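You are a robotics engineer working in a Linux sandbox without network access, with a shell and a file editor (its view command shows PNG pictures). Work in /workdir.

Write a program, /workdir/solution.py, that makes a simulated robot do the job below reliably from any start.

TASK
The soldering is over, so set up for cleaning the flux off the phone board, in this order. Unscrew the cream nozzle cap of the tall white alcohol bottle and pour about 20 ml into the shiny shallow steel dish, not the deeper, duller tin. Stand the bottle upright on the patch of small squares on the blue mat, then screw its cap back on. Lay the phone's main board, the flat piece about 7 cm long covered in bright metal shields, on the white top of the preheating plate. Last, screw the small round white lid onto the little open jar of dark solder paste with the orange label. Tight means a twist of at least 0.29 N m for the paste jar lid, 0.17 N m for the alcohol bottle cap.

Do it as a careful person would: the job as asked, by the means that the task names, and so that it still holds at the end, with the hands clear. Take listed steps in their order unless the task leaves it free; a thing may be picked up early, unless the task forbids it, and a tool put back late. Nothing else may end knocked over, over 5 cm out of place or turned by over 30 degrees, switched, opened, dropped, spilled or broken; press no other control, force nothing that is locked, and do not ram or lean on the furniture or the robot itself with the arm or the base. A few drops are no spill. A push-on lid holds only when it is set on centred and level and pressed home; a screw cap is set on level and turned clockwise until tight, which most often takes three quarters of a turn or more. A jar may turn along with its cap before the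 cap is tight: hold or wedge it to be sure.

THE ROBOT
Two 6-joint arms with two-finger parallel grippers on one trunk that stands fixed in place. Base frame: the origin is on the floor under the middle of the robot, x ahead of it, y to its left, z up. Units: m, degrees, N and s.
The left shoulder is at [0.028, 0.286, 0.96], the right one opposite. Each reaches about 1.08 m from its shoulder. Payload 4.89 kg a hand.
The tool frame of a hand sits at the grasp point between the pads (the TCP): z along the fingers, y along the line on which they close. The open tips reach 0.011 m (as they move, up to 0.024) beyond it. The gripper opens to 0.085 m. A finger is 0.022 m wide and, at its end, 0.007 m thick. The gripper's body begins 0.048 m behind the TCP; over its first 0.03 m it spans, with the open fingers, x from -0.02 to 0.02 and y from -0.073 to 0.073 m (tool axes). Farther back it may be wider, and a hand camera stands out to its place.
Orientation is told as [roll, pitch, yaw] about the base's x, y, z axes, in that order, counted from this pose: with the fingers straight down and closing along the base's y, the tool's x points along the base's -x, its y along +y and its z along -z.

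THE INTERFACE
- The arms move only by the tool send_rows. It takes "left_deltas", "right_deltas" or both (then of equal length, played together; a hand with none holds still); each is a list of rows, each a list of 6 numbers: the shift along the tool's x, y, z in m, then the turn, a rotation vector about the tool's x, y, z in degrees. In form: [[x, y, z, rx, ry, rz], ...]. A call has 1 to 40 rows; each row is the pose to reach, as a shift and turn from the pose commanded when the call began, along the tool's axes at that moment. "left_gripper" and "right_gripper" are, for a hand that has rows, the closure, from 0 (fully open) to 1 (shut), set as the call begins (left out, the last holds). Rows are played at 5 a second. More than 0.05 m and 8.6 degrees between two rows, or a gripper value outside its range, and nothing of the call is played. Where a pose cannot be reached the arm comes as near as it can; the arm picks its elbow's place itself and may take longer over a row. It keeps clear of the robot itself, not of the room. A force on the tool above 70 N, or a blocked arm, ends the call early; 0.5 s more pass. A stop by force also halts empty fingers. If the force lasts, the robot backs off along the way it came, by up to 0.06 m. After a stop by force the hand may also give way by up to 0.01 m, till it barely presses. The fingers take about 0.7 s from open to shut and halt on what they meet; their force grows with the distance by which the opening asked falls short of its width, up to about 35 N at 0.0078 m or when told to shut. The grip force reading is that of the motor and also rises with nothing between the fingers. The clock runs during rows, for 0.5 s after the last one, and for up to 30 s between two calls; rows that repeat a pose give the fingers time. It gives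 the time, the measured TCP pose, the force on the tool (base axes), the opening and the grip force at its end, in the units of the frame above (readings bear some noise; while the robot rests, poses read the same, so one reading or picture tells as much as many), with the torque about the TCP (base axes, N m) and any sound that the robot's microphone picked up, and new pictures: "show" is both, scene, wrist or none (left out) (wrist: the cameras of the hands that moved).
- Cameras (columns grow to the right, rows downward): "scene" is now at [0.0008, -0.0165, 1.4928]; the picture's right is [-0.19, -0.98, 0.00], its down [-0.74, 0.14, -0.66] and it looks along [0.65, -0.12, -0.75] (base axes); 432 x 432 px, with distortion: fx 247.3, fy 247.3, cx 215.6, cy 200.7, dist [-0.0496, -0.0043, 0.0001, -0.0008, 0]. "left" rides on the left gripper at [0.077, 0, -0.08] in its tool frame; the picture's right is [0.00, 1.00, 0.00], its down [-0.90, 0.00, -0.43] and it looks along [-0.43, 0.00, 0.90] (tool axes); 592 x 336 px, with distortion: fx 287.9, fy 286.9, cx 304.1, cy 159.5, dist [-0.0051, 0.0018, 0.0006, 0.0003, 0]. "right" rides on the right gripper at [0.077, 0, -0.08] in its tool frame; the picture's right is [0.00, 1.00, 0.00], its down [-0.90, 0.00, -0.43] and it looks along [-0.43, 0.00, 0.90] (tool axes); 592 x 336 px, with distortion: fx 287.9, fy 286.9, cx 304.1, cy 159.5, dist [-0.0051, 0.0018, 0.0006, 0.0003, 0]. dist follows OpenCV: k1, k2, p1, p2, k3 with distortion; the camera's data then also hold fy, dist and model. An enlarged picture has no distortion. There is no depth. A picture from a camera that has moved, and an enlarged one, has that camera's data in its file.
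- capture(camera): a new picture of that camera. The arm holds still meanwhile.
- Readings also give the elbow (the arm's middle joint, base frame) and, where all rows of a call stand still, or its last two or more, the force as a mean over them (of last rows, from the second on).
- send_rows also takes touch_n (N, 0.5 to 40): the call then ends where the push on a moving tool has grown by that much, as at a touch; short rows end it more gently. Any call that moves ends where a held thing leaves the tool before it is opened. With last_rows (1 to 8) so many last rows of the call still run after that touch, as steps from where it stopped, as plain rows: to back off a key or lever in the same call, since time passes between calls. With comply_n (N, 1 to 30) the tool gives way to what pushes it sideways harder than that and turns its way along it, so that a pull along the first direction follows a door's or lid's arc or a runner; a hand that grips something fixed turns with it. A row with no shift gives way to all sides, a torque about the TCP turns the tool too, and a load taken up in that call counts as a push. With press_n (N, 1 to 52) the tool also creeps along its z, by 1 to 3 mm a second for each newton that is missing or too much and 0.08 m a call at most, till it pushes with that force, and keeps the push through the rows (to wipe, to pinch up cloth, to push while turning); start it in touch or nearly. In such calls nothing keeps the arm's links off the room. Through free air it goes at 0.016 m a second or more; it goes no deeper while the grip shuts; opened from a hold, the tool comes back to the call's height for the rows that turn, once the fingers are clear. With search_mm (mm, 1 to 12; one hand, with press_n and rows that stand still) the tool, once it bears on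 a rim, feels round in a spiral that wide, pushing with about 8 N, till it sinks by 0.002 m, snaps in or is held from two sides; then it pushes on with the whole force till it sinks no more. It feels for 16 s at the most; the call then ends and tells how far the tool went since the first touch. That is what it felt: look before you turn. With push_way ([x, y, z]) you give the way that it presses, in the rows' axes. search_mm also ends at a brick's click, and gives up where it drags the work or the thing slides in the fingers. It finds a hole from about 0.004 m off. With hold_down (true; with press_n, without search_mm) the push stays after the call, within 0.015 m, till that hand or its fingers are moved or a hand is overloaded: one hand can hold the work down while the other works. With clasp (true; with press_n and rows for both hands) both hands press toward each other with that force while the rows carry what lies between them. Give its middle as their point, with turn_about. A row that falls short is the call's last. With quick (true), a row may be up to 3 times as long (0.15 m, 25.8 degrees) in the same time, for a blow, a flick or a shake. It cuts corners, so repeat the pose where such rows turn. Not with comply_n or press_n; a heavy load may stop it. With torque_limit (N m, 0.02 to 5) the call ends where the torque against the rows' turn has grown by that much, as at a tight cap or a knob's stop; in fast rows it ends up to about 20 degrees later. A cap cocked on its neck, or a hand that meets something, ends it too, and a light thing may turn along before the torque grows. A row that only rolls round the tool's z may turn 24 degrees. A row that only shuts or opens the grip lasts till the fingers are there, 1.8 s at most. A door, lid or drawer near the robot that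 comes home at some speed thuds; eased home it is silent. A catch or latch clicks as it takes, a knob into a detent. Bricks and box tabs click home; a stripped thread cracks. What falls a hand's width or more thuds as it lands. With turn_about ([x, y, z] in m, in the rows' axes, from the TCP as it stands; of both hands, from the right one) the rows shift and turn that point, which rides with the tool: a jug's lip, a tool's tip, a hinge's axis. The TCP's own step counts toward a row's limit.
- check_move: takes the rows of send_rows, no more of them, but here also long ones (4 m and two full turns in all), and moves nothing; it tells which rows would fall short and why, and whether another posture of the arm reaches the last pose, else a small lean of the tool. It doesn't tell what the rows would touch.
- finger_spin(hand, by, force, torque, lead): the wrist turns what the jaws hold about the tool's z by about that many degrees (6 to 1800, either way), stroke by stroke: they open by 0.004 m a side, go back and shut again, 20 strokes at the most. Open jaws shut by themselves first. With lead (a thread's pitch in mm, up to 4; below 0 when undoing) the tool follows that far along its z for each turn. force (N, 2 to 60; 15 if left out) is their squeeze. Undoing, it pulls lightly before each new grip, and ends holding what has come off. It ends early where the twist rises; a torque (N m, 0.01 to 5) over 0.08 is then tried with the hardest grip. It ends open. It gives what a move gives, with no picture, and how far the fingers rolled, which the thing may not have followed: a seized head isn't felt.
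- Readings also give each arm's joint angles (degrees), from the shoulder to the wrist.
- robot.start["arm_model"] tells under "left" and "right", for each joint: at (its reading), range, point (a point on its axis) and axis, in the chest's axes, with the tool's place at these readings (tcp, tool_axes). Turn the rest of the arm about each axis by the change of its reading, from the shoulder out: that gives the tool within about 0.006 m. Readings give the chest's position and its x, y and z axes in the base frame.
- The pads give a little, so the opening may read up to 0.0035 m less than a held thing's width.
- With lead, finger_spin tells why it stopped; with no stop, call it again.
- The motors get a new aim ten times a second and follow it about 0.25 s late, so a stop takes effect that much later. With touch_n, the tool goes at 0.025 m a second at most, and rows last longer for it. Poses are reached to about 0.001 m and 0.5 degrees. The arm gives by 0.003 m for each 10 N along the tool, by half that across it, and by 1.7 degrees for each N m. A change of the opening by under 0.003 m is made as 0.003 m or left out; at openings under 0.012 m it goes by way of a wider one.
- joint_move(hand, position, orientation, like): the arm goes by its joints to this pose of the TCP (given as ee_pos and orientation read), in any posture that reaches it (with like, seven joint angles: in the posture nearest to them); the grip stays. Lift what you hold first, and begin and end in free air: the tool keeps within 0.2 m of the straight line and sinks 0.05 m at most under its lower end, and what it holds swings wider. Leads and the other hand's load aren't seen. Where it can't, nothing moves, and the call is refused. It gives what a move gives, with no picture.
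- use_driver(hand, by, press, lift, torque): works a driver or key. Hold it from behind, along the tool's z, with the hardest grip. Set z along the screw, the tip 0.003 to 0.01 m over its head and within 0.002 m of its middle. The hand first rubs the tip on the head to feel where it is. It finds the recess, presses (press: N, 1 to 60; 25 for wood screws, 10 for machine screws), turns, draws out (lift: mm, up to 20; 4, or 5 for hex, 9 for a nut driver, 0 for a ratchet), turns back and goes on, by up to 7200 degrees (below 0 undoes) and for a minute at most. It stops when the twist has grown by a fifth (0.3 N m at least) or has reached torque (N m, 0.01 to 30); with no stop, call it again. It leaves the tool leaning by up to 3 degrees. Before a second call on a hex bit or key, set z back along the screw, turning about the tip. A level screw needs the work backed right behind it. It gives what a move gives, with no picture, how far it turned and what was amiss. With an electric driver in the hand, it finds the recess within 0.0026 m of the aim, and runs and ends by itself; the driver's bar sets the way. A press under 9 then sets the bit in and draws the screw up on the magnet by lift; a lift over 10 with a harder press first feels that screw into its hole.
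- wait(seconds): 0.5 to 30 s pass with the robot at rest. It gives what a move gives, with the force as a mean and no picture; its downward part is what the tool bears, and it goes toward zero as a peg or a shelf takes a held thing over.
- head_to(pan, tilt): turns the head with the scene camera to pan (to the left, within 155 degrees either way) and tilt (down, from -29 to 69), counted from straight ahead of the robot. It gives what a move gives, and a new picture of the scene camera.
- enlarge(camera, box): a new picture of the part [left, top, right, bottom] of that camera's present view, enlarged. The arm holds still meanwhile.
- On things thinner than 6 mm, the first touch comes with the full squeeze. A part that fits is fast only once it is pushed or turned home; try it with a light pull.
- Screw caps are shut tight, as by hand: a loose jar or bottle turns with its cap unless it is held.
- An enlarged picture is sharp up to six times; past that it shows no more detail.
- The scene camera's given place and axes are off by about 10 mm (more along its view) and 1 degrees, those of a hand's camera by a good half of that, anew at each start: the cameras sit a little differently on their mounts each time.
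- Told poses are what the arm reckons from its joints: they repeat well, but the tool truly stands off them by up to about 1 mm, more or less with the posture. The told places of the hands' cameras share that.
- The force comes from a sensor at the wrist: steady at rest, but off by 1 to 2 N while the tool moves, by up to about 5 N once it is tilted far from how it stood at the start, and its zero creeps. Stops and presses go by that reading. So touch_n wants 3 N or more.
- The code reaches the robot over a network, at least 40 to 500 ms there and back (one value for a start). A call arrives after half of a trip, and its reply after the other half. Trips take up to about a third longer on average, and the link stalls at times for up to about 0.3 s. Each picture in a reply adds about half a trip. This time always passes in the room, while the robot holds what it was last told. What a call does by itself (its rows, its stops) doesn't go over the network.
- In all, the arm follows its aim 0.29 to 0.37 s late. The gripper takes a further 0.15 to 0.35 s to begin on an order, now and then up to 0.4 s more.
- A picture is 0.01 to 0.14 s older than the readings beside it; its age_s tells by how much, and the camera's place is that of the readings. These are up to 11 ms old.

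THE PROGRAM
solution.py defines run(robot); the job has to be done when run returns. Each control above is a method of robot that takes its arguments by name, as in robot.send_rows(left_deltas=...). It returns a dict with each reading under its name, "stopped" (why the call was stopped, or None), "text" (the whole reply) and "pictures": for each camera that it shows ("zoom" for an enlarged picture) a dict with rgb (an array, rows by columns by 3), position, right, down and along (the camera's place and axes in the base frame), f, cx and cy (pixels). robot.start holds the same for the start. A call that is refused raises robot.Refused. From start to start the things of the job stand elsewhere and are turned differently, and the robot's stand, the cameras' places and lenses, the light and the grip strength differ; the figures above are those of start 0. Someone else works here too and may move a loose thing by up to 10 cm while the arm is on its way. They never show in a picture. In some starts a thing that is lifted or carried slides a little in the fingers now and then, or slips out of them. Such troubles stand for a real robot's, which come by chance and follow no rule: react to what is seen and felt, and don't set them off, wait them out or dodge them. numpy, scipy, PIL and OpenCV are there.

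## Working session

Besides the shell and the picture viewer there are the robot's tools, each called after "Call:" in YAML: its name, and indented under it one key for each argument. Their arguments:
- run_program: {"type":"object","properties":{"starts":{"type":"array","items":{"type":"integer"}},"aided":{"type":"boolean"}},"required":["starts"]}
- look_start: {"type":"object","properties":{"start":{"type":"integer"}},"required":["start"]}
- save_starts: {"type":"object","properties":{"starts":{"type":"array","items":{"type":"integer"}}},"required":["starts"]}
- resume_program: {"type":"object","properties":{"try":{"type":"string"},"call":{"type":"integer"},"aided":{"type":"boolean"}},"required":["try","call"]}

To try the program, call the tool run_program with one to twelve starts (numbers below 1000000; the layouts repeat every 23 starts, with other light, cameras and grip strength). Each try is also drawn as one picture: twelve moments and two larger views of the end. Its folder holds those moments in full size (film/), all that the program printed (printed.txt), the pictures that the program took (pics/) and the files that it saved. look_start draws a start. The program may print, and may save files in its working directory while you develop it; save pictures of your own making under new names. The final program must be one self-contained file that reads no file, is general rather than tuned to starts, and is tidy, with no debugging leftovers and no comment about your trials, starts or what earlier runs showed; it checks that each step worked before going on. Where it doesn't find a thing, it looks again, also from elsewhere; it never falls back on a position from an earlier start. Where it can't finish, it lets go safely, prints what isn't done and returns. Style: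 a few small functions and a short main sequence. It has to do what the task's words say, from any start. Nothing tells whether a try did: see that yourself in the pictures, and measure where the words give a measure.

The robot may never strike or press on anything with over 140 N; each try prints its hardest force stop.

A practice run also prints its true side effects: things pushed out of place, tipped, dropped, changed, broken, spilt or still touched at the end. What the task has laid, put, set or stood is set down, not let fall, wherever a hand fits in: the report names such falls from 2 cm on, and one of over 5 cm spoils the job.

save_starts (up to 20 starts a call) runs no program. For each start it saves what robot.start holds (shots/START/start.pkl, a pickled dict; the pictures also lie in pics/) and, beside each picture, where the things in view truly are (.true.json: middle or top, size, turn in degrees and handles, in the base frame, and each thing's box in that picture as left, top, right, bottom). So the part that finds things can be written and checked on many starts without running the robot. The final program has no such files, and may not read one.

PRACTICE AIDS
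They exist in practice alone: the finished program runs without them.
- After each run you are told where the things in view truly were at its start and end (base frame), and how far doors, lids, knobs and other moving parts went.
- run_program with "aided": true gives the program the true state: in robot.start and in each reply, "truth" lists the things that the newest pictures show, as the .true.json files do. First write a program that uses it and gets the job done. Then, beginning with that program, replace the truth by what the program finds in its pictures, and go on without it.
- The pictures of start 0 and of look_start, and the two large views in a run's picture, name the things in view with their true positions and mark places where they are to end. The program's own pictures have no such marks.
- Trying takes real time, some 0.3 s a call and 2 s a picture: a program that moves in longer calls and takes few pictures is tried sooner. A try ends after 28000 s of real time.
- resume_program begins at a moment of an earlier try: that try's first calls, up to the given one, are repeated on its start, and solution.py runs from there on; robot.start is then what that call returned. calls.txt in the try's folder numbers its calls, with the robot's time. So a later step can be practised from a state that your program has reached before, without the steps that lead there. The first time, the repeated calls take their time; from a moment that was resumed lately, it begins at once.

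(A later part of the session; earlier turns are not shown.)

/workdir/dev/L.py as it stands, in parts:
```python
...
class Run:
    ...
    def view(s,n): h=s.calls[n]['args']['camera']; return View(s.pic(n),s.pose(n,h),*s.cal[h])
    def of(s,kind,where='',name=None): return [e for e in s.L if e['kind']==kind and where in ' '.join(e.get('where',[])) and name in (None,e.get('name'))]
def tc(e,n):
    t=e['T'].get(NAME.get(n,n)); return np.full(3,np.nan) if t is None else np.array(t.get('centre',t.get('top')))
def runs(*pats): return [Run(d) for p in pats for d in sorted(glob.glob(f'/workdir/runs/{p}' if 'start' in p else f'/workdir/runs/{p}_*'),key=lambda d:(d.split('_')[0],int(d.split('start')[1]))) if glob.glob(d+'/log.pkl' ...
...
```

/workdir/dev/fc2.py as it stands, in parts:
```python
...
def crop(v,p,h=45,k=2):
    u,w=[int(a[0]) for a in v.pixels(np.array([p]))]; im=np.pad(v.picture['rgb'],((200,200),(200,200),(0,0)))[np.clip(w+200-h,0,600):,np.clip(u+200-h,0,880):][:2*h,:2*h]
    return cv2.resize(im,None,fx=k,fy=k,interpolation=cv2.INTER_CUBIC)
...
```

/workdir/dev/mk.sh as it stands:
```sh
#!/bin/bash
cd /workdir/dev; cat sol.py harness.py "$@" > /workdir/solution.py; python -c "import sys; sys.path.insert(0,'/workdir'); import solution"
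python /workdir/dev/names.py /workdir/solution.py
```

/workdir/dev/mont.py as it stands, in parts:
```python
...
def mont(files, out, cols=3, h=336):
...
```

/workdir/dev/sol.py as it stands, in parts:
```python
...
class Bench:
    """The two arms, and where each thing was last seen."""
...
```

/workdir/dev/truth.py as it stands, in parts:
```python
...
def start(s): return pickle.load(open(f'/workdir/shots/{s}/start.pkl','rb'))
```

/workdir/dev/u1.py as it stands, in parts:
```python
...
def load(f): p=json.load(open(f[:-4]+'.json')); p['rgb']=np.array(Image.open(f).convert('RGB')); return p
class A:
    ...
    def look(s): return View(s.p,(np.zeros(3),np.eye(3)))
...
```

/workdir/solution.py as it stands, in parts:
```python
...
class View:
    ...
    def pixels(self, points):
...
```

View /workdir/runs/040_start182/film.png

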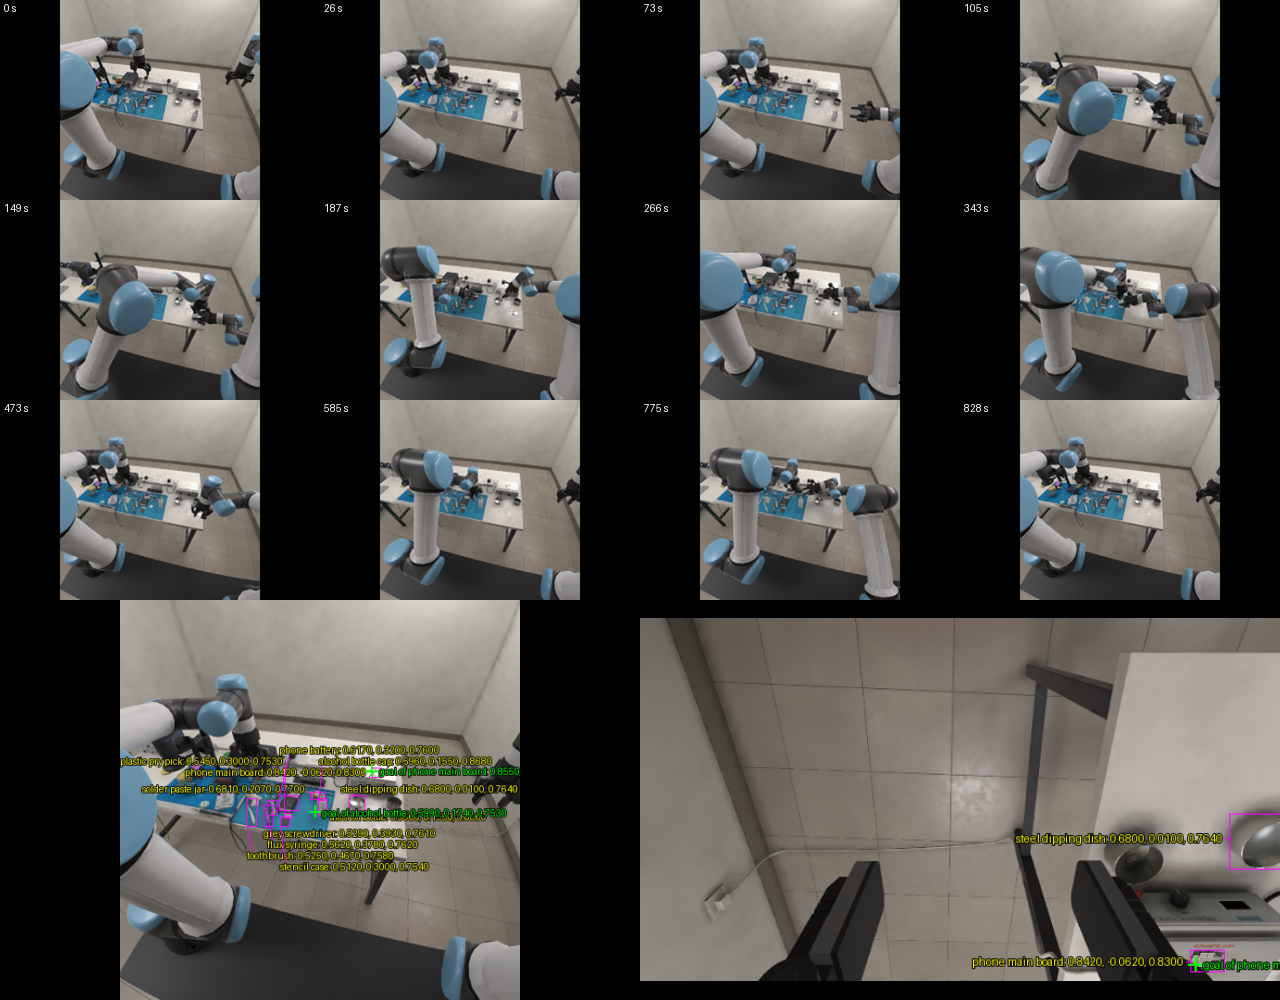

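```bash
cd /workdir/dev; ls ../runs/040_start182/pics/*.png | tail -22 | xargs -n1 basename | tr '\n' ' '; grep -c . ../runs/040_start182/calls.txt; grep -n "capture\|enlarge" ../runs/040_start182/calls.txt | tail -18 | tr '\n' ';'; cat mont.py; cat harness.py; cat ends.py; cat u1.py
```

```text
187_right.png 238_right.png 252_right.png 254_right.png 256_right.png 272_right.png 274_right.png 276_right.png 295_right.png 301_left.png 303_left.png 305_left.png 311_left.png 313_left.png 357_left.png 365_left.png 369_left.png 372_left.png 375_left.png 378_left.png 382_left.png 384_left.png 403
218:218 428.6 s capture;233:233 456.6 s capture;235:235 460.0 s capture;237:237 462.3 s capture;255:255 491.3 s capture;260:260 504.4 s capture;262:262 510.4 s capture;264:264 513.4 s capture;270:270 524.3 s capture;272:272 525.7 s capture;313:313 589.3 s capture;321:321 600.6 s capture;325:325 604.5 s capture;328:328 607.3 s capture;331:331 610.2 s capture;334:334 613.0 s capture;337:337 619.2 s capture;339:339 624.0 s capture;import sys
from PIL import Image, ImageDraw
def mont(files, out, cols=3, h=336):
    ims=[Image.open(f).convert('RGB') if isinstance(f,str) else Image.fromarray(f) for f in files]
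    ims=[i.resize((int(i.width*h/i.height),h),Image.LANCZOS) for i in ims]
    for i,f in zip(ims,files):
        if isinstance(f,str): ImageDraw.Draw(i).text((3,3),'/'.join(f.split('/')[-3::2]),fill=(255,0,0))
    rows=[ims[i:i+cols] for i in range(0,len(ims),cols)]
    W=Image.new('RGB',(max(sum(i.width for i in r) for r in rows),h*len(rows)))
    for y,r in enumerate(rows):
        x=0
        for i in r: W.paste(i,(x,y*h)); x+=i.width
    W.save(out)
if __name__=='__main__':
    mont(sys.argv[3:], '/workdir/dev/m.png', int(sys.argv[1]), int(sys.argv[2]))


# ======== development harness (not part of the solution)
import pickle as _pk, sys as _sys, time as _time, traceback as _tb
_run, _search, _level, _mount, _white = run, search, liquid_level, fit_mount, fit_white
_LOG = []
def _where():
    f, names = _sys._getframe(2), []
    while f:
        if f.f_globals is globals() and not f.f_code.co_name.startswith(('_', '<')) and f.f_code.co_name not in ('call', 'run', 'follow'): names.append(f'{f.f_code.co_name}:{f.f_lineno}')
        f = f.f_back
    return names[::-1]
class _Proxy:
    n = 0
    def __init__(s, robot): s.r = robot; s.start = robot.start; s.Refused = robot.Refused
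    def __getattr__(s, name):
        def _call(**k):
            rep = getattr(s.r, name)(**k); _Proxy.n += 1
            for p in (rep.get('pictures') or {}).values(): p['n'] = _Proxy.n
            _LOG.append(dict(kind='call', n=_Proxy.n, name=name, where=_where(), args={a: (v[-1], len(v)) if a.endswith('deltas') else v for a, v in k.items()},
                             extra=[l for l in rep['text'].split('\n') if not l.startswith(('left_', 'right_', 'chest', 'head', 't:', 'truth'))],
                             **{a: v for a, v in rep.items() if a not in ('pictures', 'text')}))
            return rep
        return _call
def search(kind, views, centre, span):
    t = _time.process_time(); found, score = _search(kind, views, centre, span)
    if 'bottle_seat' not in _where()[-1]: _LOG.append(dict(kind='search', n=_Proxy.n, name=[k for k, v in KINDS.items() if v is kind][0], where=_where(), views=[(v.picture.get('n'), v.tool) for v in views], centre=centre, span=span, found=found, score=score, cpu=_time.process_time() - t))
    return found, score
def _logged(kind, f):
    def _g(*a):
        v = f(*a); _LOG.append(dict(kind=kind, n=_Proxy.n, value=tuple(v) if kind == 'seat' else v)); return v
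    return _g
liquid_level, fit_mount, fit_white = _logged('level', _level), _logged('mount', _mount), _logged('white', _white)
bottle_seat = _logged('seat', lambda a, f=bottle_seat: f(a))
_let_go = let_go
def let_go(arm):
    if arm.hand == 'right':
        print('AT', _Proxy.n, [f'{f.name}:{f.lineno}' for f in _tb.extract_tb(_sys.exc_info()[2])][1:])
        _LOG.append(dict(kind='exc', n=_Proxy.n, value=_tb.format_exc()))
    _let_go(arm)
def run(robot):
    try: _run(_Proxy(robot))
    except Exception as e:
        print('EXC', repr(e)[:150], [f'{f.name}:{f.lineno}' for f in _tb.extract_tb(e.__traceback__)][2:])
        _LOG.append(dict(kind='exc', n=_Proxy.n, value=_tb.format_exc()))
    _pk.dump(_LOG, open('log.pkl', 'wb'))
import glob,sys,json,numpy as np,cv2
from PIL import Image
T=[]
for d in sorted(glob.glob(f'/workdir/runs/{sys.argv[1]}_*')):
    F=sorted(glob.glob(d+'/pics/*.png'),key=lambda f:int(f.split('/')[-1].split('_')[0]))
    R=[f for f in F if f.endswith('right.png')]; Lf=[f for f in F if f.endswith('left.png')]
    side=[f for f in R if abs(json.load(open(f[:-4]+'.json'))['along'][2]+.76)<.03 and abs(json.load(open(f[:-4]+'.json'))['along'][1])>.4]
    row=np.hstack([cv2.resize(np.array(Image.open(f).convert('RGB'))[:,110:490],(226,200),interpolation=cv2.INTER_AREA) for f in (side[-1],R[-1],Lf[-1])])
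    cv2.putText(row,d.split('start')[1],(4,18),0,.6,(255,255,0),2); T.append(row)
    print(d.split('/')[-1],''.join({'left':'l','right':'r'}.get(f.split('_')[-1][:-4],'z') for f in F[3:]))
T+=[T[0]*0]*(len(T)%2)
Image.fromarray(np.vstack([np.hstack(T[i:i+2]) for i in range(0,len(T),2)])).save('/tmp/a.png')
import glob,sys,json,numpy as np,cv2,re
from PIL import Image
from sol import *
def pics(d): return sorted(glob.glob(d+'/pics/*.png'),key=lambda f:int(f.split('/')[-1].split('_')[0]))[3:]
def load(f): p=json.load(open(f[:-4]+'.json')); p['rgb']=np.array(Image.open(f).convert('RGB')); return p
class A:
    def check_hold(s,w): pass
    def look(s): return View(s.p,(np.zeros(3),np.eye(3)))
if __name__=='__main__':
  for d in sorted(glob.glob(f'/workdir/runs/{sys.argv[1]}_*')):
    F=pics(d); s=''.join({'left':'l','right':'r'}.get(f.split('_')[-1][:-4],'z') for f in F)
    i=s.index('r'); V=[View(load(f),(np.zeros(3),np.eye(3))) for f in F[i:i+6]]; a=A(); a.mount,a.white=fit_mount(V),fit_white(V)
    a.p=load(F[s.index('r',s.rindex('z'))+1]); st=bottle_seat(a)
    print(d[-3:],'lean',st.dip-24,'slide %.0f mm'%(-56-1000*(hand_axes(0,st.dip)@st.foot)[2]),[f'{m.group(1)}{len(m.group(0))}' for m in re.finditer(r'(.)\1*',s)])
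```

```bash
cd /workdir/dev; P=../runs/040_start182/pics; python mont.py 3 280 $P/305_left.png $P/311_left.png $P/313_left.png $P/357_left.png $P/365_left.png $P/369_left.png $P/372_left.png $P/375_left.png $P/378_left.png $P/382_left.png $P/384_left.png ../runs/040_start182/film/10_775s.png; python ends.py 040; python u1.py 040
```

```text
040_start172 llllllrrrrrrrrrlllrrrllzzzzzzzzzzzzzzzzzzlllrrrrrrrrrrrrlllllll
040_start173 llllllrrrrrrrrrlllrrrllzzzzzzzzzzzzzzzzzzlllrrrrrrrrrrrrrrrlllllll
040_start174 llllllrrrrrrrrrlllrrrllzzzzzzzzzzzzzzzzzzzzlllrrrrrrrrrrrrrrrlllllll
040_start175 llllllrrrrrrrrrlllrrrllzzzzzzzzzzzzzzzzzzlllrrrrrrrrrrrrrrrlllllll
040_start176 llllllrrrrrrrrrlllrrrllzzzzzzzzzzzzzzzzzlllrrrrrrrrrrrrlllllll
040_start177 llllllrrrrrrrrrlllrrrllzzzzzzzzzzzzzzzzzzzzlllrrrrrrrrrrrrlllllll
040_start178 llllllrrrrrrrrrlllrrrllzzzzzzzzzzzzzzzzzzlllrrrrrrrrrrrrrrrlllllll
040_start179 llllllrrrrrrrrrlllrrrllzzzzzzzzzzzzzzzzzzlllrrrrrrrrrrrrrrrlllllll
040_start180 llllllrrrrrrrrrlllrrrllzzzzzzzzzzzzzzzzzzzlllrrrrrrrrrrrrrrrlllllll
040_start181 llllllrrrrrrrrrlllrrrllzzzzzzzzzzzzzzzzzzzzlllrrrrrrrrrrrrrrrlllllll
040_start182 llllllrrrrrrrrrlllrrrllzzzzzzzzzzzzzzzzzzlllrrrrrrrrrrrrlllllllllllll
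040_start183 llllllrrrrrrrrrlllrrrllzzzzzzzzzzzzzzzzzzlllrrrrrrrrrrrrlllllll
172 lean 0 slide 0 mm ['l6', 'r9', 'l3', 'r3', 'l2', 'z18', 'l3', 'r12', 'l7']
173 lean 4 slide 2 mm ['l6', 'r9', 'l3', 'r3', 'l2', 'z18', 'l3', 'r15', 'l7']
174 lean 0 slide 0 mm ['l6', 'r9', 'l3', 'r3', 'l2', 'z20', 'l3', 'r15', 'l7']
175 lean 0 slide -1 mm ['l6', 'r9', 'l3', 'r3', 'l2', 'z18', 'l3', 'r15', 'l7']
176 lean 0 slide 0 mm ['l6', 'r9', 'l3', 'r3', 'l2', 'z17', 'l3', 'r12', 'l7']
177 lean 0 slide 0 mm ['l6', 'r9', 'l3', 'r3', 'l2', 'z20', 'l3', 'r12', 'l7']
178 lean 0 slide 0 mm ['l6', 'r9', 'l3', 'r3', 'l2', 'z18', 'l3', 'r15', 'l7']
179 lean 0 slide 0 mm ['l6', 'r9', 'l3', 'r3', 'l2', 'z18', 'l3', 'r15', 'l7']
180 lean 0 slide 0 mm ['l6', 'r9', 'l3', 'r3', 'l2', 'z19', 'l3', 'r15', 'l7']
181 lean 0 slide 0 mm ['l6', 'r9', 'l3', 'r3', 'l2', 'z20', 'l3', 'r15', 'l7']
182 lean 0 slide 0 mm ['l6', 'r9', 'l3', 'r3', 'l2', 'z18', 'l3', 'r12', 'l13']
183 lean 0 slide 1 mm ['l6', 'r9', 'l3', 'r3', 'l2', 'z18', 'l3', 'r12', 'l7']
```

View /workdir/dev/m.png

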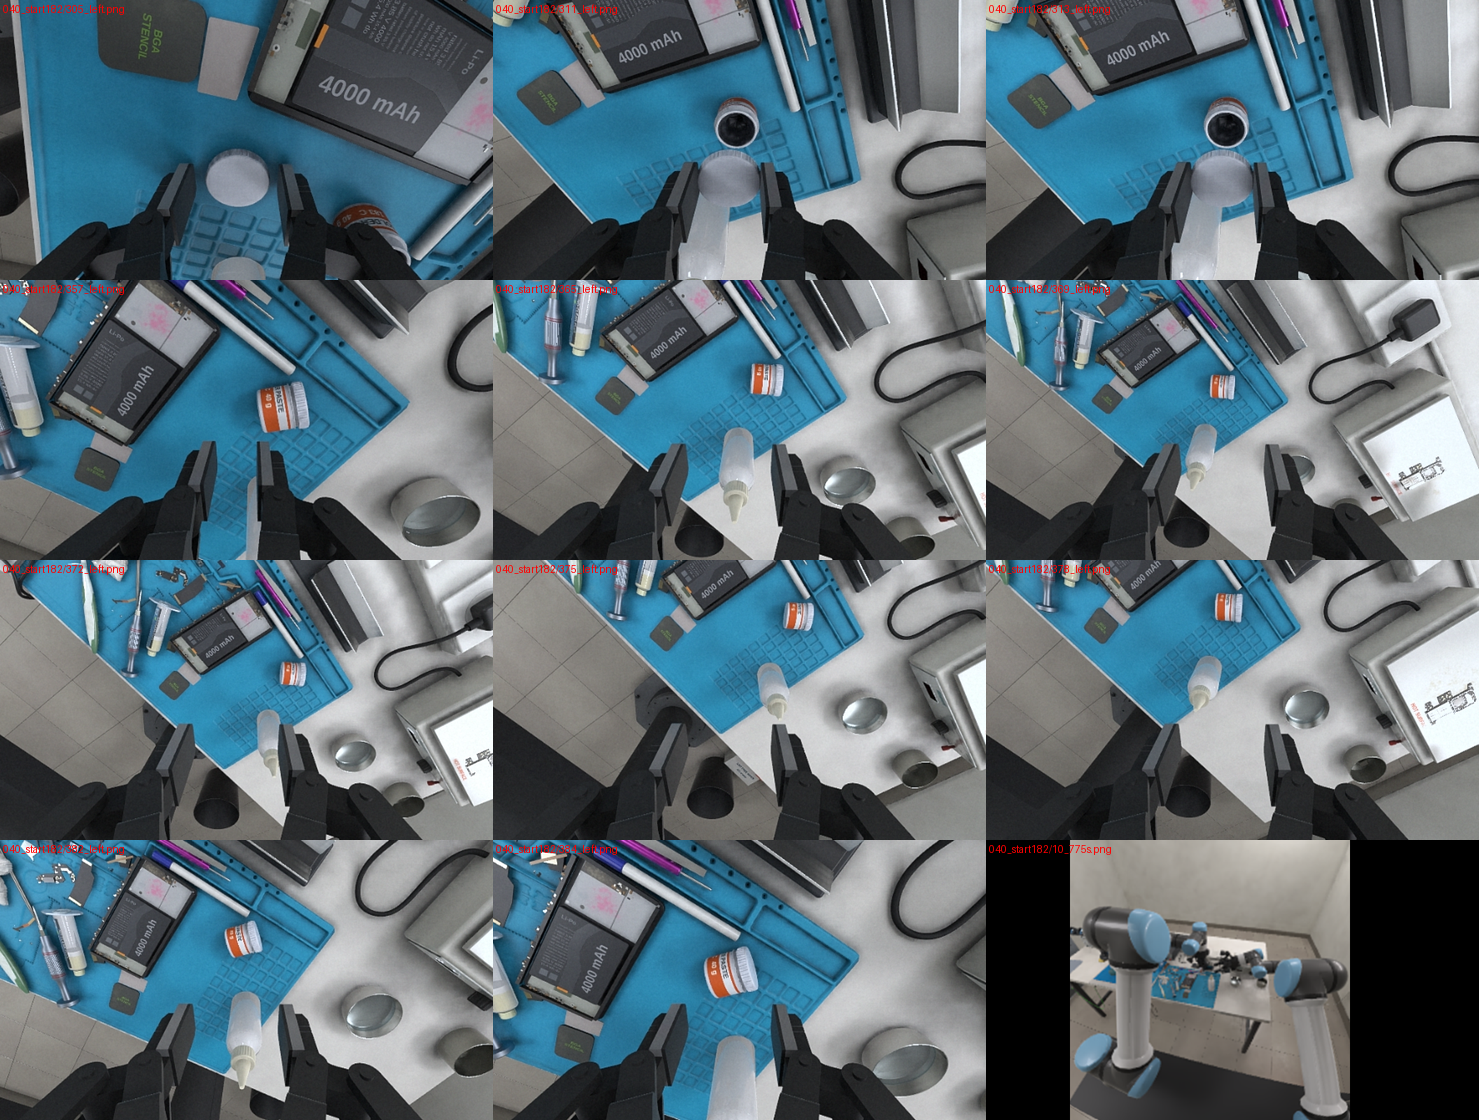

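View /tmp/a.png

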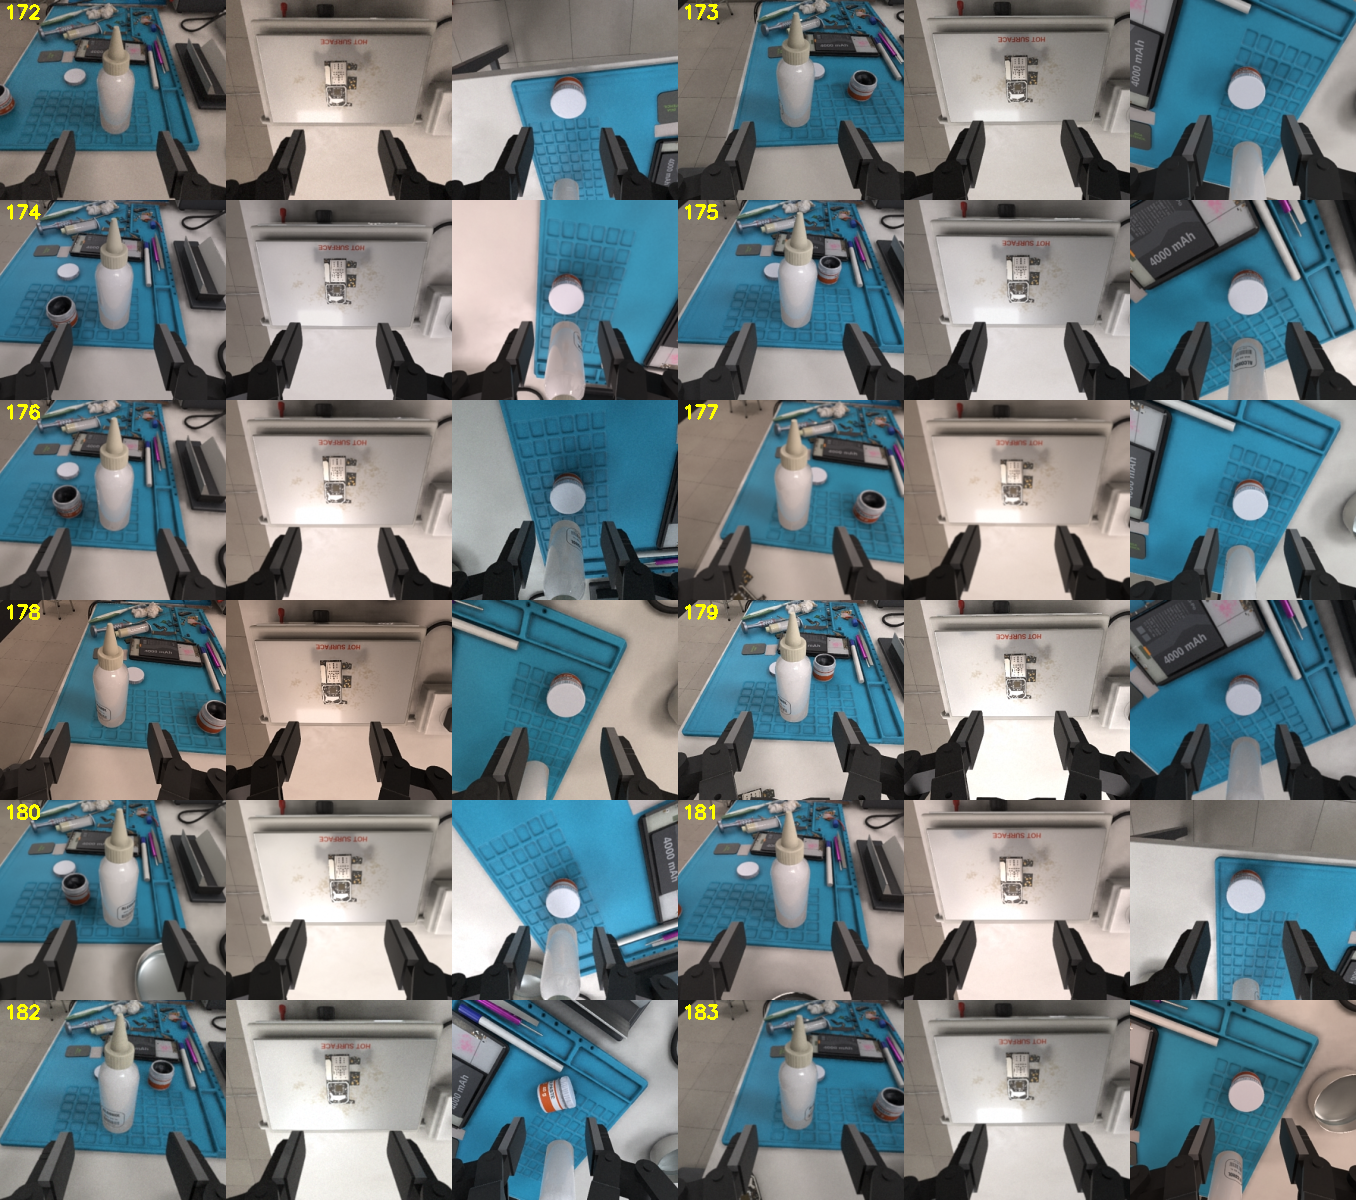

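```bash
cd /workdir/dev; cat > drops.py <<'E'
from L import *
seen={}
for d in sorted(glob.glob('/workdir/runs/*/log.pkl')):
    try: Lg=pickle.load(open(d,'rb'))
    except Exception: continue
    rid=d.split('/')[-2]; st=rid.split('start')[1]; seen.setdefault(st,[])
    for e in Lg:
        if isinstance(e,dict) and 'left the tool' in str(e.get('stopped')):
            seen[st].append((rid[:3],e['n'],[w.split(':')[0] for w in e.get('where',[]) if 'persist' not in w][:2]))
print(len(seen))
for k,v in seen.items():
    if v: print(k,v[:3])
E
python drops.py; ls x*.py; cat ed.py; ./mk.sh
```

```text
88
0 [('011', 88, []), ('019', 204, ['lay_board', 'grasp']), ('020', 76, ['move', 'play'])]
49 [('020', 89, ['lift_to', 'move']), ('020', 152, ['lift_to', 'move']), ('021', 59, ['grip', 'play'])]
53 [('020', 93, ['move', 'play']), ('020', 106, ['lift_to', 'move']), ('020', 117, ['grip', 'play'])]
56 [('020', 85, ['lift_to', 'move']), ('022', 38, ['grip', 'play']), ('022', 68, ['grip', 'play'])]
58 [('020', 71, ['grip', 'play']), ('020', 83, ['grip', 'play']), ('020', 147, ['lift_to', 'move'])]
12 [('022', 38, ['grip', 'play']), ('022', 53, ['grip', 'play']), ('022', 70, ['grip', 'play'])]
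7 [('027', 234, ['lay_board', 'carry_board'])]
69 [('029', 130, ['move', 'play']), ('029', 228, ['grip', 'play'])]
73 [('028', 216, ['lay_board', 'carry_board'])]
89 [('029', 39, ['grip', 'play']), ('029', 92, ['grip', 'play']), ('029', 146, ['grip', 'play'])]
91 [('028', 213, ['lay_board', 'carry_board']), ('028', 228, ['lay_board', 'carry_board']), ('028', 243, ['lay_board', 'carry_board'])]
114 [('029', 93, ['grip', 'play']), ('029', 219, ['move', 'play']), ('029', 237, ['grip', 'play'])]
110 [('030', 94, ['pour', 'line_up'])]
94 [('032', 88, ['pour', 'line_up'])]
97 [('030', 235, ['lay_board', 'carry_board'])]
120 [('035', 88, ['pour', 'line_up'])]
129 [('036', 351, ['close_jar', 'tighten_lid'])]
132 [('036', 268, ['lay_board', 'carry_board'])]
135 [('036', 220, ['lay_board', 'carry_board'])]
138 [('037', 238, ['lay_board', 'carry_board']), ('037', 258, ['lay_board', 'carry_board'])]
146 [('037', 134, ['stand_bottle', 'lift_to'])]
147 [('038', 225, ['lay_board', 'carry_board'])]
x1.py
x2.py
x3.py
x4.py
x5.py
x6.py
x7.py
x8.py
x9.py
def sub(*pairs, f='/workdir/dev/sol.py'):
    s=open(f).read()
    for a,b in zip(pairs[::2],pairs[1::2]):
        assert s.count(a)==1,(s.count(a),a); s=s.replace(a,b)
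    open(f,'w').write(s)
def between(a,b,new,f='/workdir/dev/sol.py'):
    s=open(f).read(); assert s.count(a)==1,(s.count(a),a); i=s.index(a); j=s.index(b,i+1) if b else len(s); open(f,'w').write(s[:i]+new+s[j:])
undefined set() unused set()
```

Call:
run_program:
  starts: [182]
  aided: true

```text
start 182: the program ran to its end; ended at 709 s after 382 calls; force stops 0; side effects: none; picture: runs/041_start182/film.png
truly, at the start (base frame, m): alcohol bottle middle [0.519, -0.133, 0.803], turned -39.0 degrees; steel dipping dish middle [0.68, 0.01, 0.764], turned -10.0 degrees; mat screw grid top [0.599, 0.174, 0.753], turned -90.0 degrees; phone main board middle [0.585, -0.137, 0.751], turned 166.0 degrees; preheating plate top top [0.855, -0.06, 0.829], turned -90.0 degrees; solder paste jar middle [0.654, 0.229, 0.768], turned -141.0 degrees; alcohol bottle cap middle [0.519, -0.133, 0.865], turned -39.0 degrees; phone battery middle [0.617, 0.32, 0.76], turned -91.0 degrees; opened phone middle [0.629, 0.318, 0.757], turned -91.0 degrees; flux syringe middle [0.562, 0.378, 0.762], turned 118.0 degrees; paste jar lid middle [0.57, 0.24, 0.757], turned -90.0 degrees; plastic pry pick middle [0.545, 0.3, 0.753], turned -90.0 degrees; earpiece speaker middle [0.554, 0.348, 0.754], turned -89.0 degrees; flux syringe cap middle [0.529, 0.36, 0.762], turned 118.0 degrees; marker pen cap middle [0.703, 0.322, 0.757], turned -1.0 degrees; flex cable middle [0.633, 0.389, 0.755], turned -90.0 degrees
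truly, at the end (base frame, m): alcohol bottle middle [0.597, 0.156, 0.806], turned -8.0 degrees; steel dipping dish middle [0.68, 0.01, 0.764], turned -10.0 degrees; mat screw grid top [0.599, 0.174, 0.753], turned -90.0 degrees; phone main board middle [0.848, -0.064, 0.83], turned 90.0 degrees; preheating plate top top [0.855, -0.06, 0.829], turned -90.0 degrees; solder paste jar middle [0.654, 0.23, 0.768], turned -155.0 degrees; grey screwdriver middle [0.529, 0.393, 0.761], turned 125.0 degrees; flux syringe cap middle [0.529, 0.36, 0.762], turned 118.0 degrees; flux syringe middle [0.562, 0.378, 0.762], turned 118.0 degrees; earpiece speaker middle [0.554, 0.348, 0.754], turned -89.0 degrees; alcohol bottle cap middle [0.597, 0.156, 0.868], turned 80.0 degrees; toothbrush middle [0.525, 0.467, 0.758], turned 129.0 degrees; stencil case middle [0.512, 0.3, 0.754], turned -90.0 degrees; plastic pry pick middle [0.545, 0.3, 0.753], turned -90.0 degrees; phone battery middle [0.617, 0.32, 0.76], turned -91.0 degrees; flex cable middle [0.633, 0.389, 0.755], turned -90.0 degrees
truly, parts that move: plate temperature dial turns from 0 (shut) to 270 (open) degrees: 0 at the start, 0 to 0 on the way, 0 at the end; preheating plate switch turns from 0 (shut) to 44 (open) degrees: -0 at the start, -0 to -0 on the way, -0 at the end; tweezers arm turns from 0 (shut) to 3 (open) degrees: -0 at the start, -0 to -0 on the way, -0 at the end
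Poured about 19 ml.
Tightened the cap to 0.29 N m.
Tightened the lid to 0.50 N m.
The bench is set up.
```

```bash
cd /workdir/dev; cat x9.py; python L.py 041_start182 300 325 | cut -c1-190; cat > x10.py <<'E'

def _run(robot):
    bench = Bench(robot); left = bench.left
    def show(tag):
        r = left.link.readings
        print(tag, r['t'], r['left_ee_pos'], r['left_force'], r['left_torque'], r['left_grip_width'], r['left_finger_force'], r.get('stopped'), r.get('sound'))
    show('start'); print(robot.start['text'][:1500])
    left.look(); print([t for t in left.link.readings['truth'] if 'jar' in t['name']])
E
./mk.sh x10.py
```

```text
# practice of the recoveries: the harness itself opens a hand at a chosen moment
_PLANS = [[('line_up', 1, 'left'), ('carry_board', 19, 'right'), ('start_lid', 6, 'left'), ('close_jar', 2, 'left')], [('line_up', 4, 'right'), ('carry_board', 20, 'right'), ('start_lid', 7, 'left'), ('close_jar', 26, 'left')], [('stand_bottle', 2, 'left'), ('carry_board', 19, 'right'), ('start_lid', 5, 'left'), ('close_jar', 2, 'left')], [('stand_bottle', 6, 'right'), ('carry_board', 18, 'right'), ('start_lid', 6, 'left'), ('close_jar', 1, 'left')], [('line_up', 3, 'left'), ('carry_board', 19, 'right'), ('start_lid', 6, 'left'), ('close_jar', 1, 'left')]]
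_plain = Link.play
_seen = {}
def _play(self, hand, poses, **options):
    w = [x.split(':')[0] for x in _where()]
    for plan in list(_todo):
        fn, count, who = plan
        if fn in w and not options and 'regain' not in w:
            _seen[plan] = _seen.get(plan, 0) + 1
            if _seen[plan] >= count and self.readings[who + '_finger_force'] > 5 and 'slide_board' not in w and 'screw' not in w and 'unscrew' not in w and 'resume' not in w:
                _todo.remove(plan); width = self.readings[who + '_grip_width']
                for g in (width + 0.008, width - 0.012):
                    self.call('send_rows', **{who + '_deltas': [[0] * 6] * 8, who + '_gripper': 1 - g / 0.085})
                print('dropped', plan, 'at', _Proxy.n)
                raise Setback('practice drop')
    return _plain(self, hand, poses, **options)
Link.play = _play
_run0 = _run
def _run(robot):
    global _todo
    _todo = list(_PLANS[int(abs(robot.start['left_ee_pos'][0]) * 1e4 + abs(robot.start['right_ee_pos'][1]) * 1e4) % len(_PLANS)])
    _run0(robot)
041_start182
300 t556 start_lid:874 l [654.4 229.8 805.8] [ -0.1 0.2 -114.] F[0.2 0. 1.] Tz 0.0 w36.1/41.1 {left: 0.72} 
301 t558 start_lid:875 l [654. 230.3 805.8] [ -0.1 0.1 -128.9] F[-1.4 0.5 4.5] Tz 0.02 w36.1/40.8 
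302 t560 start_lid:875 l [654. 230.2 805.6] [ 0. 0.2 -144.1] F[-1.7 2.1 4.9] Tz 0.03 w36.1/41.0 
303 t561 start_lid:875 l [654.1 230.2 805.7] [ 0.2 0.1 -144.2] F[0.2 1. 0.8] Tz 0.0 w36.1/40.7 
304 t562 start_lid:875 l [654.1 230.2 805.7] [ 0.2 0.1 -144.2] F[0.1 0.4 0.4] Tz 0.01 w44.8/0.0 {left: 0.48} 
305 t564 start_lid:875 l [653.9 230.3 801.7] [ 0.2 0.1 -114.1] F[-0.2 0.2 0.5] Tz -0.02 w44.8/0.1 
306 t566 start_lid:875 l [653.8 230.3 802.5] [ 0.2 0.1 -114.1] F[-0.3 0.2 1.6] Tz -0.01 w35.6/43.3 {left: 0.72} 
307 t567 start_lid:875 l [654.6 229.8 802.4] [ 0.3 0.2 -129.] F[0.7 -1.1 5.7] Tz 0.03 w35.6/42.6 
308 t569 start_lid:875 l [654.9 229.9 802.2] [ 0.4 0.2 -144.] F[0.8 -2. 5.1] Tz 0.01 w35.6/42.6 
309 t570 start_lid:875 l [654.1 229.8 802.4] [ 0.2 0.2 -144.] F[0. 0. 0.5] Tz -0.01 w35.6/42.6 
310 t572 start_lid:875 l [654.2 229.8 802.4] [ 0.2 0.2 -144.] F[-0.1 -0.1 -0.1] Tz -0.02 w44.5/0.0 {left: 0.48} 
311 t574 start_lid:875 l [654.1 229.8 802.4] [ 0.2 0.2 -114.1] F[0.1 0.1 0.] Tz 0.0 w44.5/0.1 
312 t575 start_lid:875 l [654.1 229.8 802.5] [ 0.2 0.2 -114.] F[-0.1 0. 0.2] Tz -0.01 w35.3/43.3 {left: 0.72} 
313 t577 start_lid:875 l [654.1 230. 802.4] [ 0.3 0. -128.7] F[-0.4 -0.1 5.2] Tz 0.01 w35.3/42.0 
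314 t578 start_lid:875 l [654.4 229.9 802.2] [ 0.4 0. -144.1] F[-0.7 -0.2 4.7] Tz 0.03 w35.3/43.0 
315 t580 start_lid:875 l [654.5 230. 802.3] [ 0.3 0. -144.1] F[0.1 0.1 0.5] Tz 0.01 w35.3/42.9 
316 t581 start_lid:875 l [654.4 230. 802.2] [ 0.3 0. -144.1] F[0. 0.2 0.] Tz 0.01 w44.5/0.0 {left: 0.48} 
317 t583 start_lid:875 l [654.3 230. 802.2] [ 0.4 0. -114.1] F[0.1 0. 0.] Tz 0.01 w44.5/0.1 
318 t584 start_lid:875 l [654.3 230. 802.2] [ 0.3 0. -114.1] F[-0.1 0.1 0.4] Tz 0.01 w35.6/42.5 {left: 0.72} 
319 t586 start_lid:875 l [655. 229.9 802.] [ 0.5 0. -129.] F[0.5 -2.3 5.] Tz 0.03 w35.6/42.7 
320 t588 start_lid:875 l [655. 229.9 801.9] [ 0.4 0.1 -144.] F[2. 0.1 4.8] Tz 0.02 w35.6/42.8 
321 t589 start_lid:875 l [655. 229.9 801.9] [ 0.3 0. -144.] F[0.9 -0.2 0.8] Tz -0.01 w35.6/43.0 
322 t590 start_lid:875 l [654.4 229.8 802.] [ 0.3 0. -144.] F[0.2 0.4 0.5] Tz 0.0 w44.8/0.0 {left: 0.48} 
323 t592 start_lid:875 l [654.3 229.7 801.9] [ 0.3 -0.1 -114.1] F[0.4 -0.1 0.1] Tz -0.01 w44.8/0.1 
324 t594 start_lid:875 l [654.3 229.8 802.] [ 0.3 -0.1 -114.1] F[0. 0.1 0.3] Tz -0.01 w36.1/42.6 {left: 0.72} 
325 t595 start_lid:875 l [655. 230. 801.7] [ 0.6 0.1 -129.1] F[0.5 0.3 5.] Tz 0.03 w36.1/42.8 
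undefined set() unused set()
```

Call:
resume_program:
  try: "040_start182"
  call: 311
  aided: true

```text
start 182: the program ran to its end; ended at 588 s after 1 calls; force stops 0; side effects: paste jar tipped; paste jar was pushed out of place; picture: runs/042_start182/film.png
truly, at the start (base frame, m): alcohol bottle middle [0.519, -0.133, 0.803], turned -39.0 degrees; steel dipping dish middle [0.68, 0.01, 0.764], turned -10.0 degrees; mat screw grid top [0.599, 0.174, 0.753], turned -90.0 degrees; phone main board middle [0.585, -0.137, 0.751], turned 166.0 degrees; preheating plate top top [0.855, -0.06, 0.829], turned -90.0 degrees; solder paste jar middle [0.654, 0.229, 0.768], turned -141.0 degrees; alcohol bottle cap middle [0.519, -0.133, 0.865], turned -39.0 degrees; phone battery middle [0.617, 0.32, 0.76], turned -91.0 degrees; opened phone middle [0.629, 0.318, 0.757], turned -91.0 degrees; flux syringe middle [0.562, 0.378, 0.762], turned 118.0 degrees; paste jar lid middle [0.57, 0.24, 0.757], turned -90.0 degrees; plastic pry pick middle [0.545, 0.3, 0.753], turned -90.0 degrees; earpiece speaker middle [0.554, 0.348, 0.754], turned -89.0 degrees; flux syringe cap middle [0.529, 0.36, 0.762], turned 118.0 degrees; marker pen cap middle [0.703, 0.322, 0.757], turned -1.0 degrees; flex cable middle [0.633, 0.389, 0.755], turned -90.0 degrees
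truly, at the end (base frame, m): alcohol bottle middle [0.596, 0.155, 0.806], turned -20.0 degrees; steel dipping dish middle [0.68, 0.01, 0.764], turned -10.0 degrees; mat screw grid top [0.599, 0.174, 0.753], turned -90.0 degrees; phone main board middle [0.842, -0.062, 0.83], turned 91.0 degrees; preheating plate top top [0.855, -0.06, 0.829], turned -90.0 degrees; solder paste jar middle [0.676, 0.209, 0.77], turned -148.0 degrees; paste jar lid middle [0.688, 0.199, 0.771], turned 49.0 degrees; alcohol bottle cap middle [0.596, 0.155, 0.868], turned 79.0 degrees; marker pen middle [0.703, 0.272, 0.757], turned -1.0 degrees; opened phone middle [0.629, 0.318, 0.757], turned -91.0 degrees; phone battery middle [0.617, 0.32, 0.76], turned -91.0 degrees; marker pen cap middle [0.703, 0.322, 0.757], turned -1.0 degrees; purple screwdriver middle [0.721, 0.303, 0.757], turned 2.0 degrees; tweezers arm middle [0.727, 0.311, 0.757], turned to -0.0 degrees (shut 0.0, open 3.0); iron stand middle [0.785, 0.265, 0.772], turned -90.0 degrees; vibration motor middle [0.681, 0.357, 0.754], turned -90.0 degrees
truly, parts that move: plate temperature dial turns from 0 (shut) to 270 (open) degrees: 0 at the start, 0 to 0 on the way, 0 at the end; preheating plate switch turns from 0 (shut) to 44 (open) degrees: -0 at the start, -0 to -0 on the way, -0 at the end; tweezers arm turns from 0 (shut) to 3 (open) degrees: -0 at the start, -0 to -0 on the way, -0 at the end
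start 588.1 [0.6543, 0.2301, 0.8483] [0.2, 0.4, -0.2] [-0.08, 0.06, -0.02] 0.0227 0.2 stopped in row 7 (left hand): the held thing left the tool; the commanded pose is now the measured one None
t: 588.1
left_ee_pos: [0.6543, 0.2301, 0.8483]
left_orientation: [-0.1, 0.0, -142.8]
left_force: [0.2, 0.4, -0.2]
left_torque: [-0.08, 0.06, -0.02]
left_grip_width: 0.0227
left_finger_force: 0.2
left_joint angles: [5.4, 28.4, 0.0, 99.9, 128.3, 90.1, -137.4]
left_elbow: [0.261, 0.3941, 1.3339]
right_ee_pos: [0.5196, -0.3797, 1.0402]
right_orientation: [0.0, 0.3, 0.0]
right_force: [-0.4, 0.3, 0.8]
right_torque: [-0.04, -0.05, 0.0]
right_grip_width: 0.0552
right_finger_force: 0.0
right_joint angles: [-11.9, -4.8, 0.0, 109.7, 104.6, 90.1, -11.9]
right_elbow: [0.026, -0.4061, 1.383]
left joints allow a turn about the tool's z of: [30.0, -310.0]
chest position: [-0.0002, 0.0, 0.96]
chest axes: [[1.0, 0.0, 0.0], [0.0, 1.0, 0.0], [0.0, 0.0, 1.0]]
head pan, tilt: [12.4, 43.6]
stopped in row 7 (left hand): the held thing left the tool; the commanded pose is now the measured one
[{'name': 'solder paste jar', 'centre': [0.676, 0.209, 0.77], 'size': [0.034, 0.034, 0.031], 'yaw': -147.0, 'tilt': 88, 'foot_top_z': [0.751, 0.79]}, {'name': 'paste jar lid', 'centre': [0.688, 0.199, 0.771], 'size': [0.036, 0.035, 0.008], 'yaw': 49.0, 'tilt': 88, 'foot_top_z': [0.753, 0.789]}]
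```

```bash
cd /workdir/dev; cp sol_039.py ../solution.py; cat > t20.py <<'E'
from L import *
T=[]
for f,b in [('357',(290,105,390,195)),('384',(235,110,335,200))]:
    T.append(np.array(Image.open(f'../runs/040_start182/pics/{f}_left.png').convert('RGB').crop(b).resize((300,270),Image.BICUBIC)))
seen=set()
for r in runs('037','038','036'):
    st=int(r.id.split('start')[1])%23
    if st in seen: continue
    es=r.of('search','cap_bottle','bottle')
    if not es: continue
    seen.add(st); e=es[-1]; v=r.view(e['n']); j=tc(e,'jar'); u,w=v.pixels(j[None]); u,w=int(u[0]),int(w[0])
    e0=r.of('search','take_bottle','bottle')[0]; p=tc(e0,'patch')
    print(st,'patch',p[:2]*1000,*[f'{n} {(tc(x,n)-p)[:2]*1000}' for x,n in [(e0,'bottle'),(e0,'dish'),(e0,'board'),(e,'bottle'),(e,'jar')]])
    if len(T)<15: T.append(np.array(Image.fromarray(v.picture['rgb']).crop((u-40,w-36,u+40,w+36)).resize((300,270),Image.BICUBIC)))
mont(T,'m.png',5,270)
E
python t20.py | sed 's/\. / /g; s/\.\]/]/g; s/  */ /g'
```

```text
14 patch [499 124] bottle [-117 -204] dish [ 0 -339] board [ -8 -242] bottle [ 11 -13] jar [56 62]
19 patch [499 124] bottle [-93 -99] dish [ 114 -103] board [ -14 -238] bottle [-58 -16] jar [ 3 11]
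0 patch [549 74] bottle [ -81 -187] dish [ 76 -183] board [ 21 -332] bottle [ 60 -18] jar [-17 8]
1 patch [549 124] bottle [ -50 -220] dish [ 69 -190] board [ -1 -299] bottle [ 47 -16] jar [-122 34]
2 patch [549 124] bottle [ -96 -156] dish [ 97 -202] board [ 26 -111] bottle [ 58 -15] jar [-90 -16]
3 patch [549 174] bottle [ 86 -185] dish [ 80 -94] board [ -74 -236] bottle [ 49 -18] jar [-124 -9]
4 patch [599 124] bottle [ 19 -169] dish [ -81 -162] board [ 8 -236] bottle [-58 -16] jar [63 3]
5 patch [549 124] bottle [-116 -213] dish [ 62 -165] board [ -60 -275] bottle [-59 -17] jar [43 16]
6 patch [549 174] bottle [-19 -89] dish [ 90 -96] board [ 40 -196] bottle [ 55 -16] jar [-12 13]
7 patch [499 124] bottle [ -72 -112] dish [ 90 -208] board [ 16 -289] bottle [ 48 -17] jar [-60 4]
8 patch [549 174] bottle [ -84 -222] dish [ -1 -317] board [-123 -293] bottle [ 37 -23] jar [-109 -18]
9 patch [549 174] bottle [ -11 -104] dish [ 16 -236] board [ -79 -234] bottle [ 44 -17] jar [-94 -28]
10 patch [499 74] bottle [-119 -146] dish [ 64 -176] board [ 15 -320] bottle [-58 -17] jar [51 20]
11 patch [549 124] bottle [ -51 -302] dish [ 111 -194] board [ 23 -316] bottle [ 38 -21] jar [-123 3]
12 patch [549 74] bottle [ -99 -140] dish [ 75 -140] board [ -35 -314] bottle [-56 -13] jar [34 19]
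13 patch [599 174] bottle [ -72 -236] dish [ 94 -224] board [ -69 -161] bottle [ 55 -17] jar [-11 -25]
15 patch [549 174] bottle [ 29 -189] dish [ 114 -220] board [-114 -98] bottle [ 59 -17] jar [-7 -7]
16 patch [549 174] bottle [ -9 -160] dish [ 71 -145] board [ -99 -112] bottle [-59 -21] jar [44 5]
17 patch [499 124] bottle [ -79 -178] dish [ 115 -161] board [ -49 -254] bottle [-56 -20] jar [ 77 -15]
18 patch [499 124] bottle [ -94 -283] dish [ 69 -182] board [ -23 -147] bottle [ -3 -18] jar [44 60]
20 patch [549 174] bottle [ -54 -105] dish [ 68 -144] board [ -49 -317] bottle [ 38 -16] jar [-113 -28]
21 patch [599 174] bottle [ -80 -307] dish [ 81 -164] board [ -14 -311] bottle [ 3 -18] jar [55 55]
22 patch [549 124] bottle [ -88 -283] dish [ 92 -108] board [ -97 -127] bottle [-61 -19] jar [68 -1]
```

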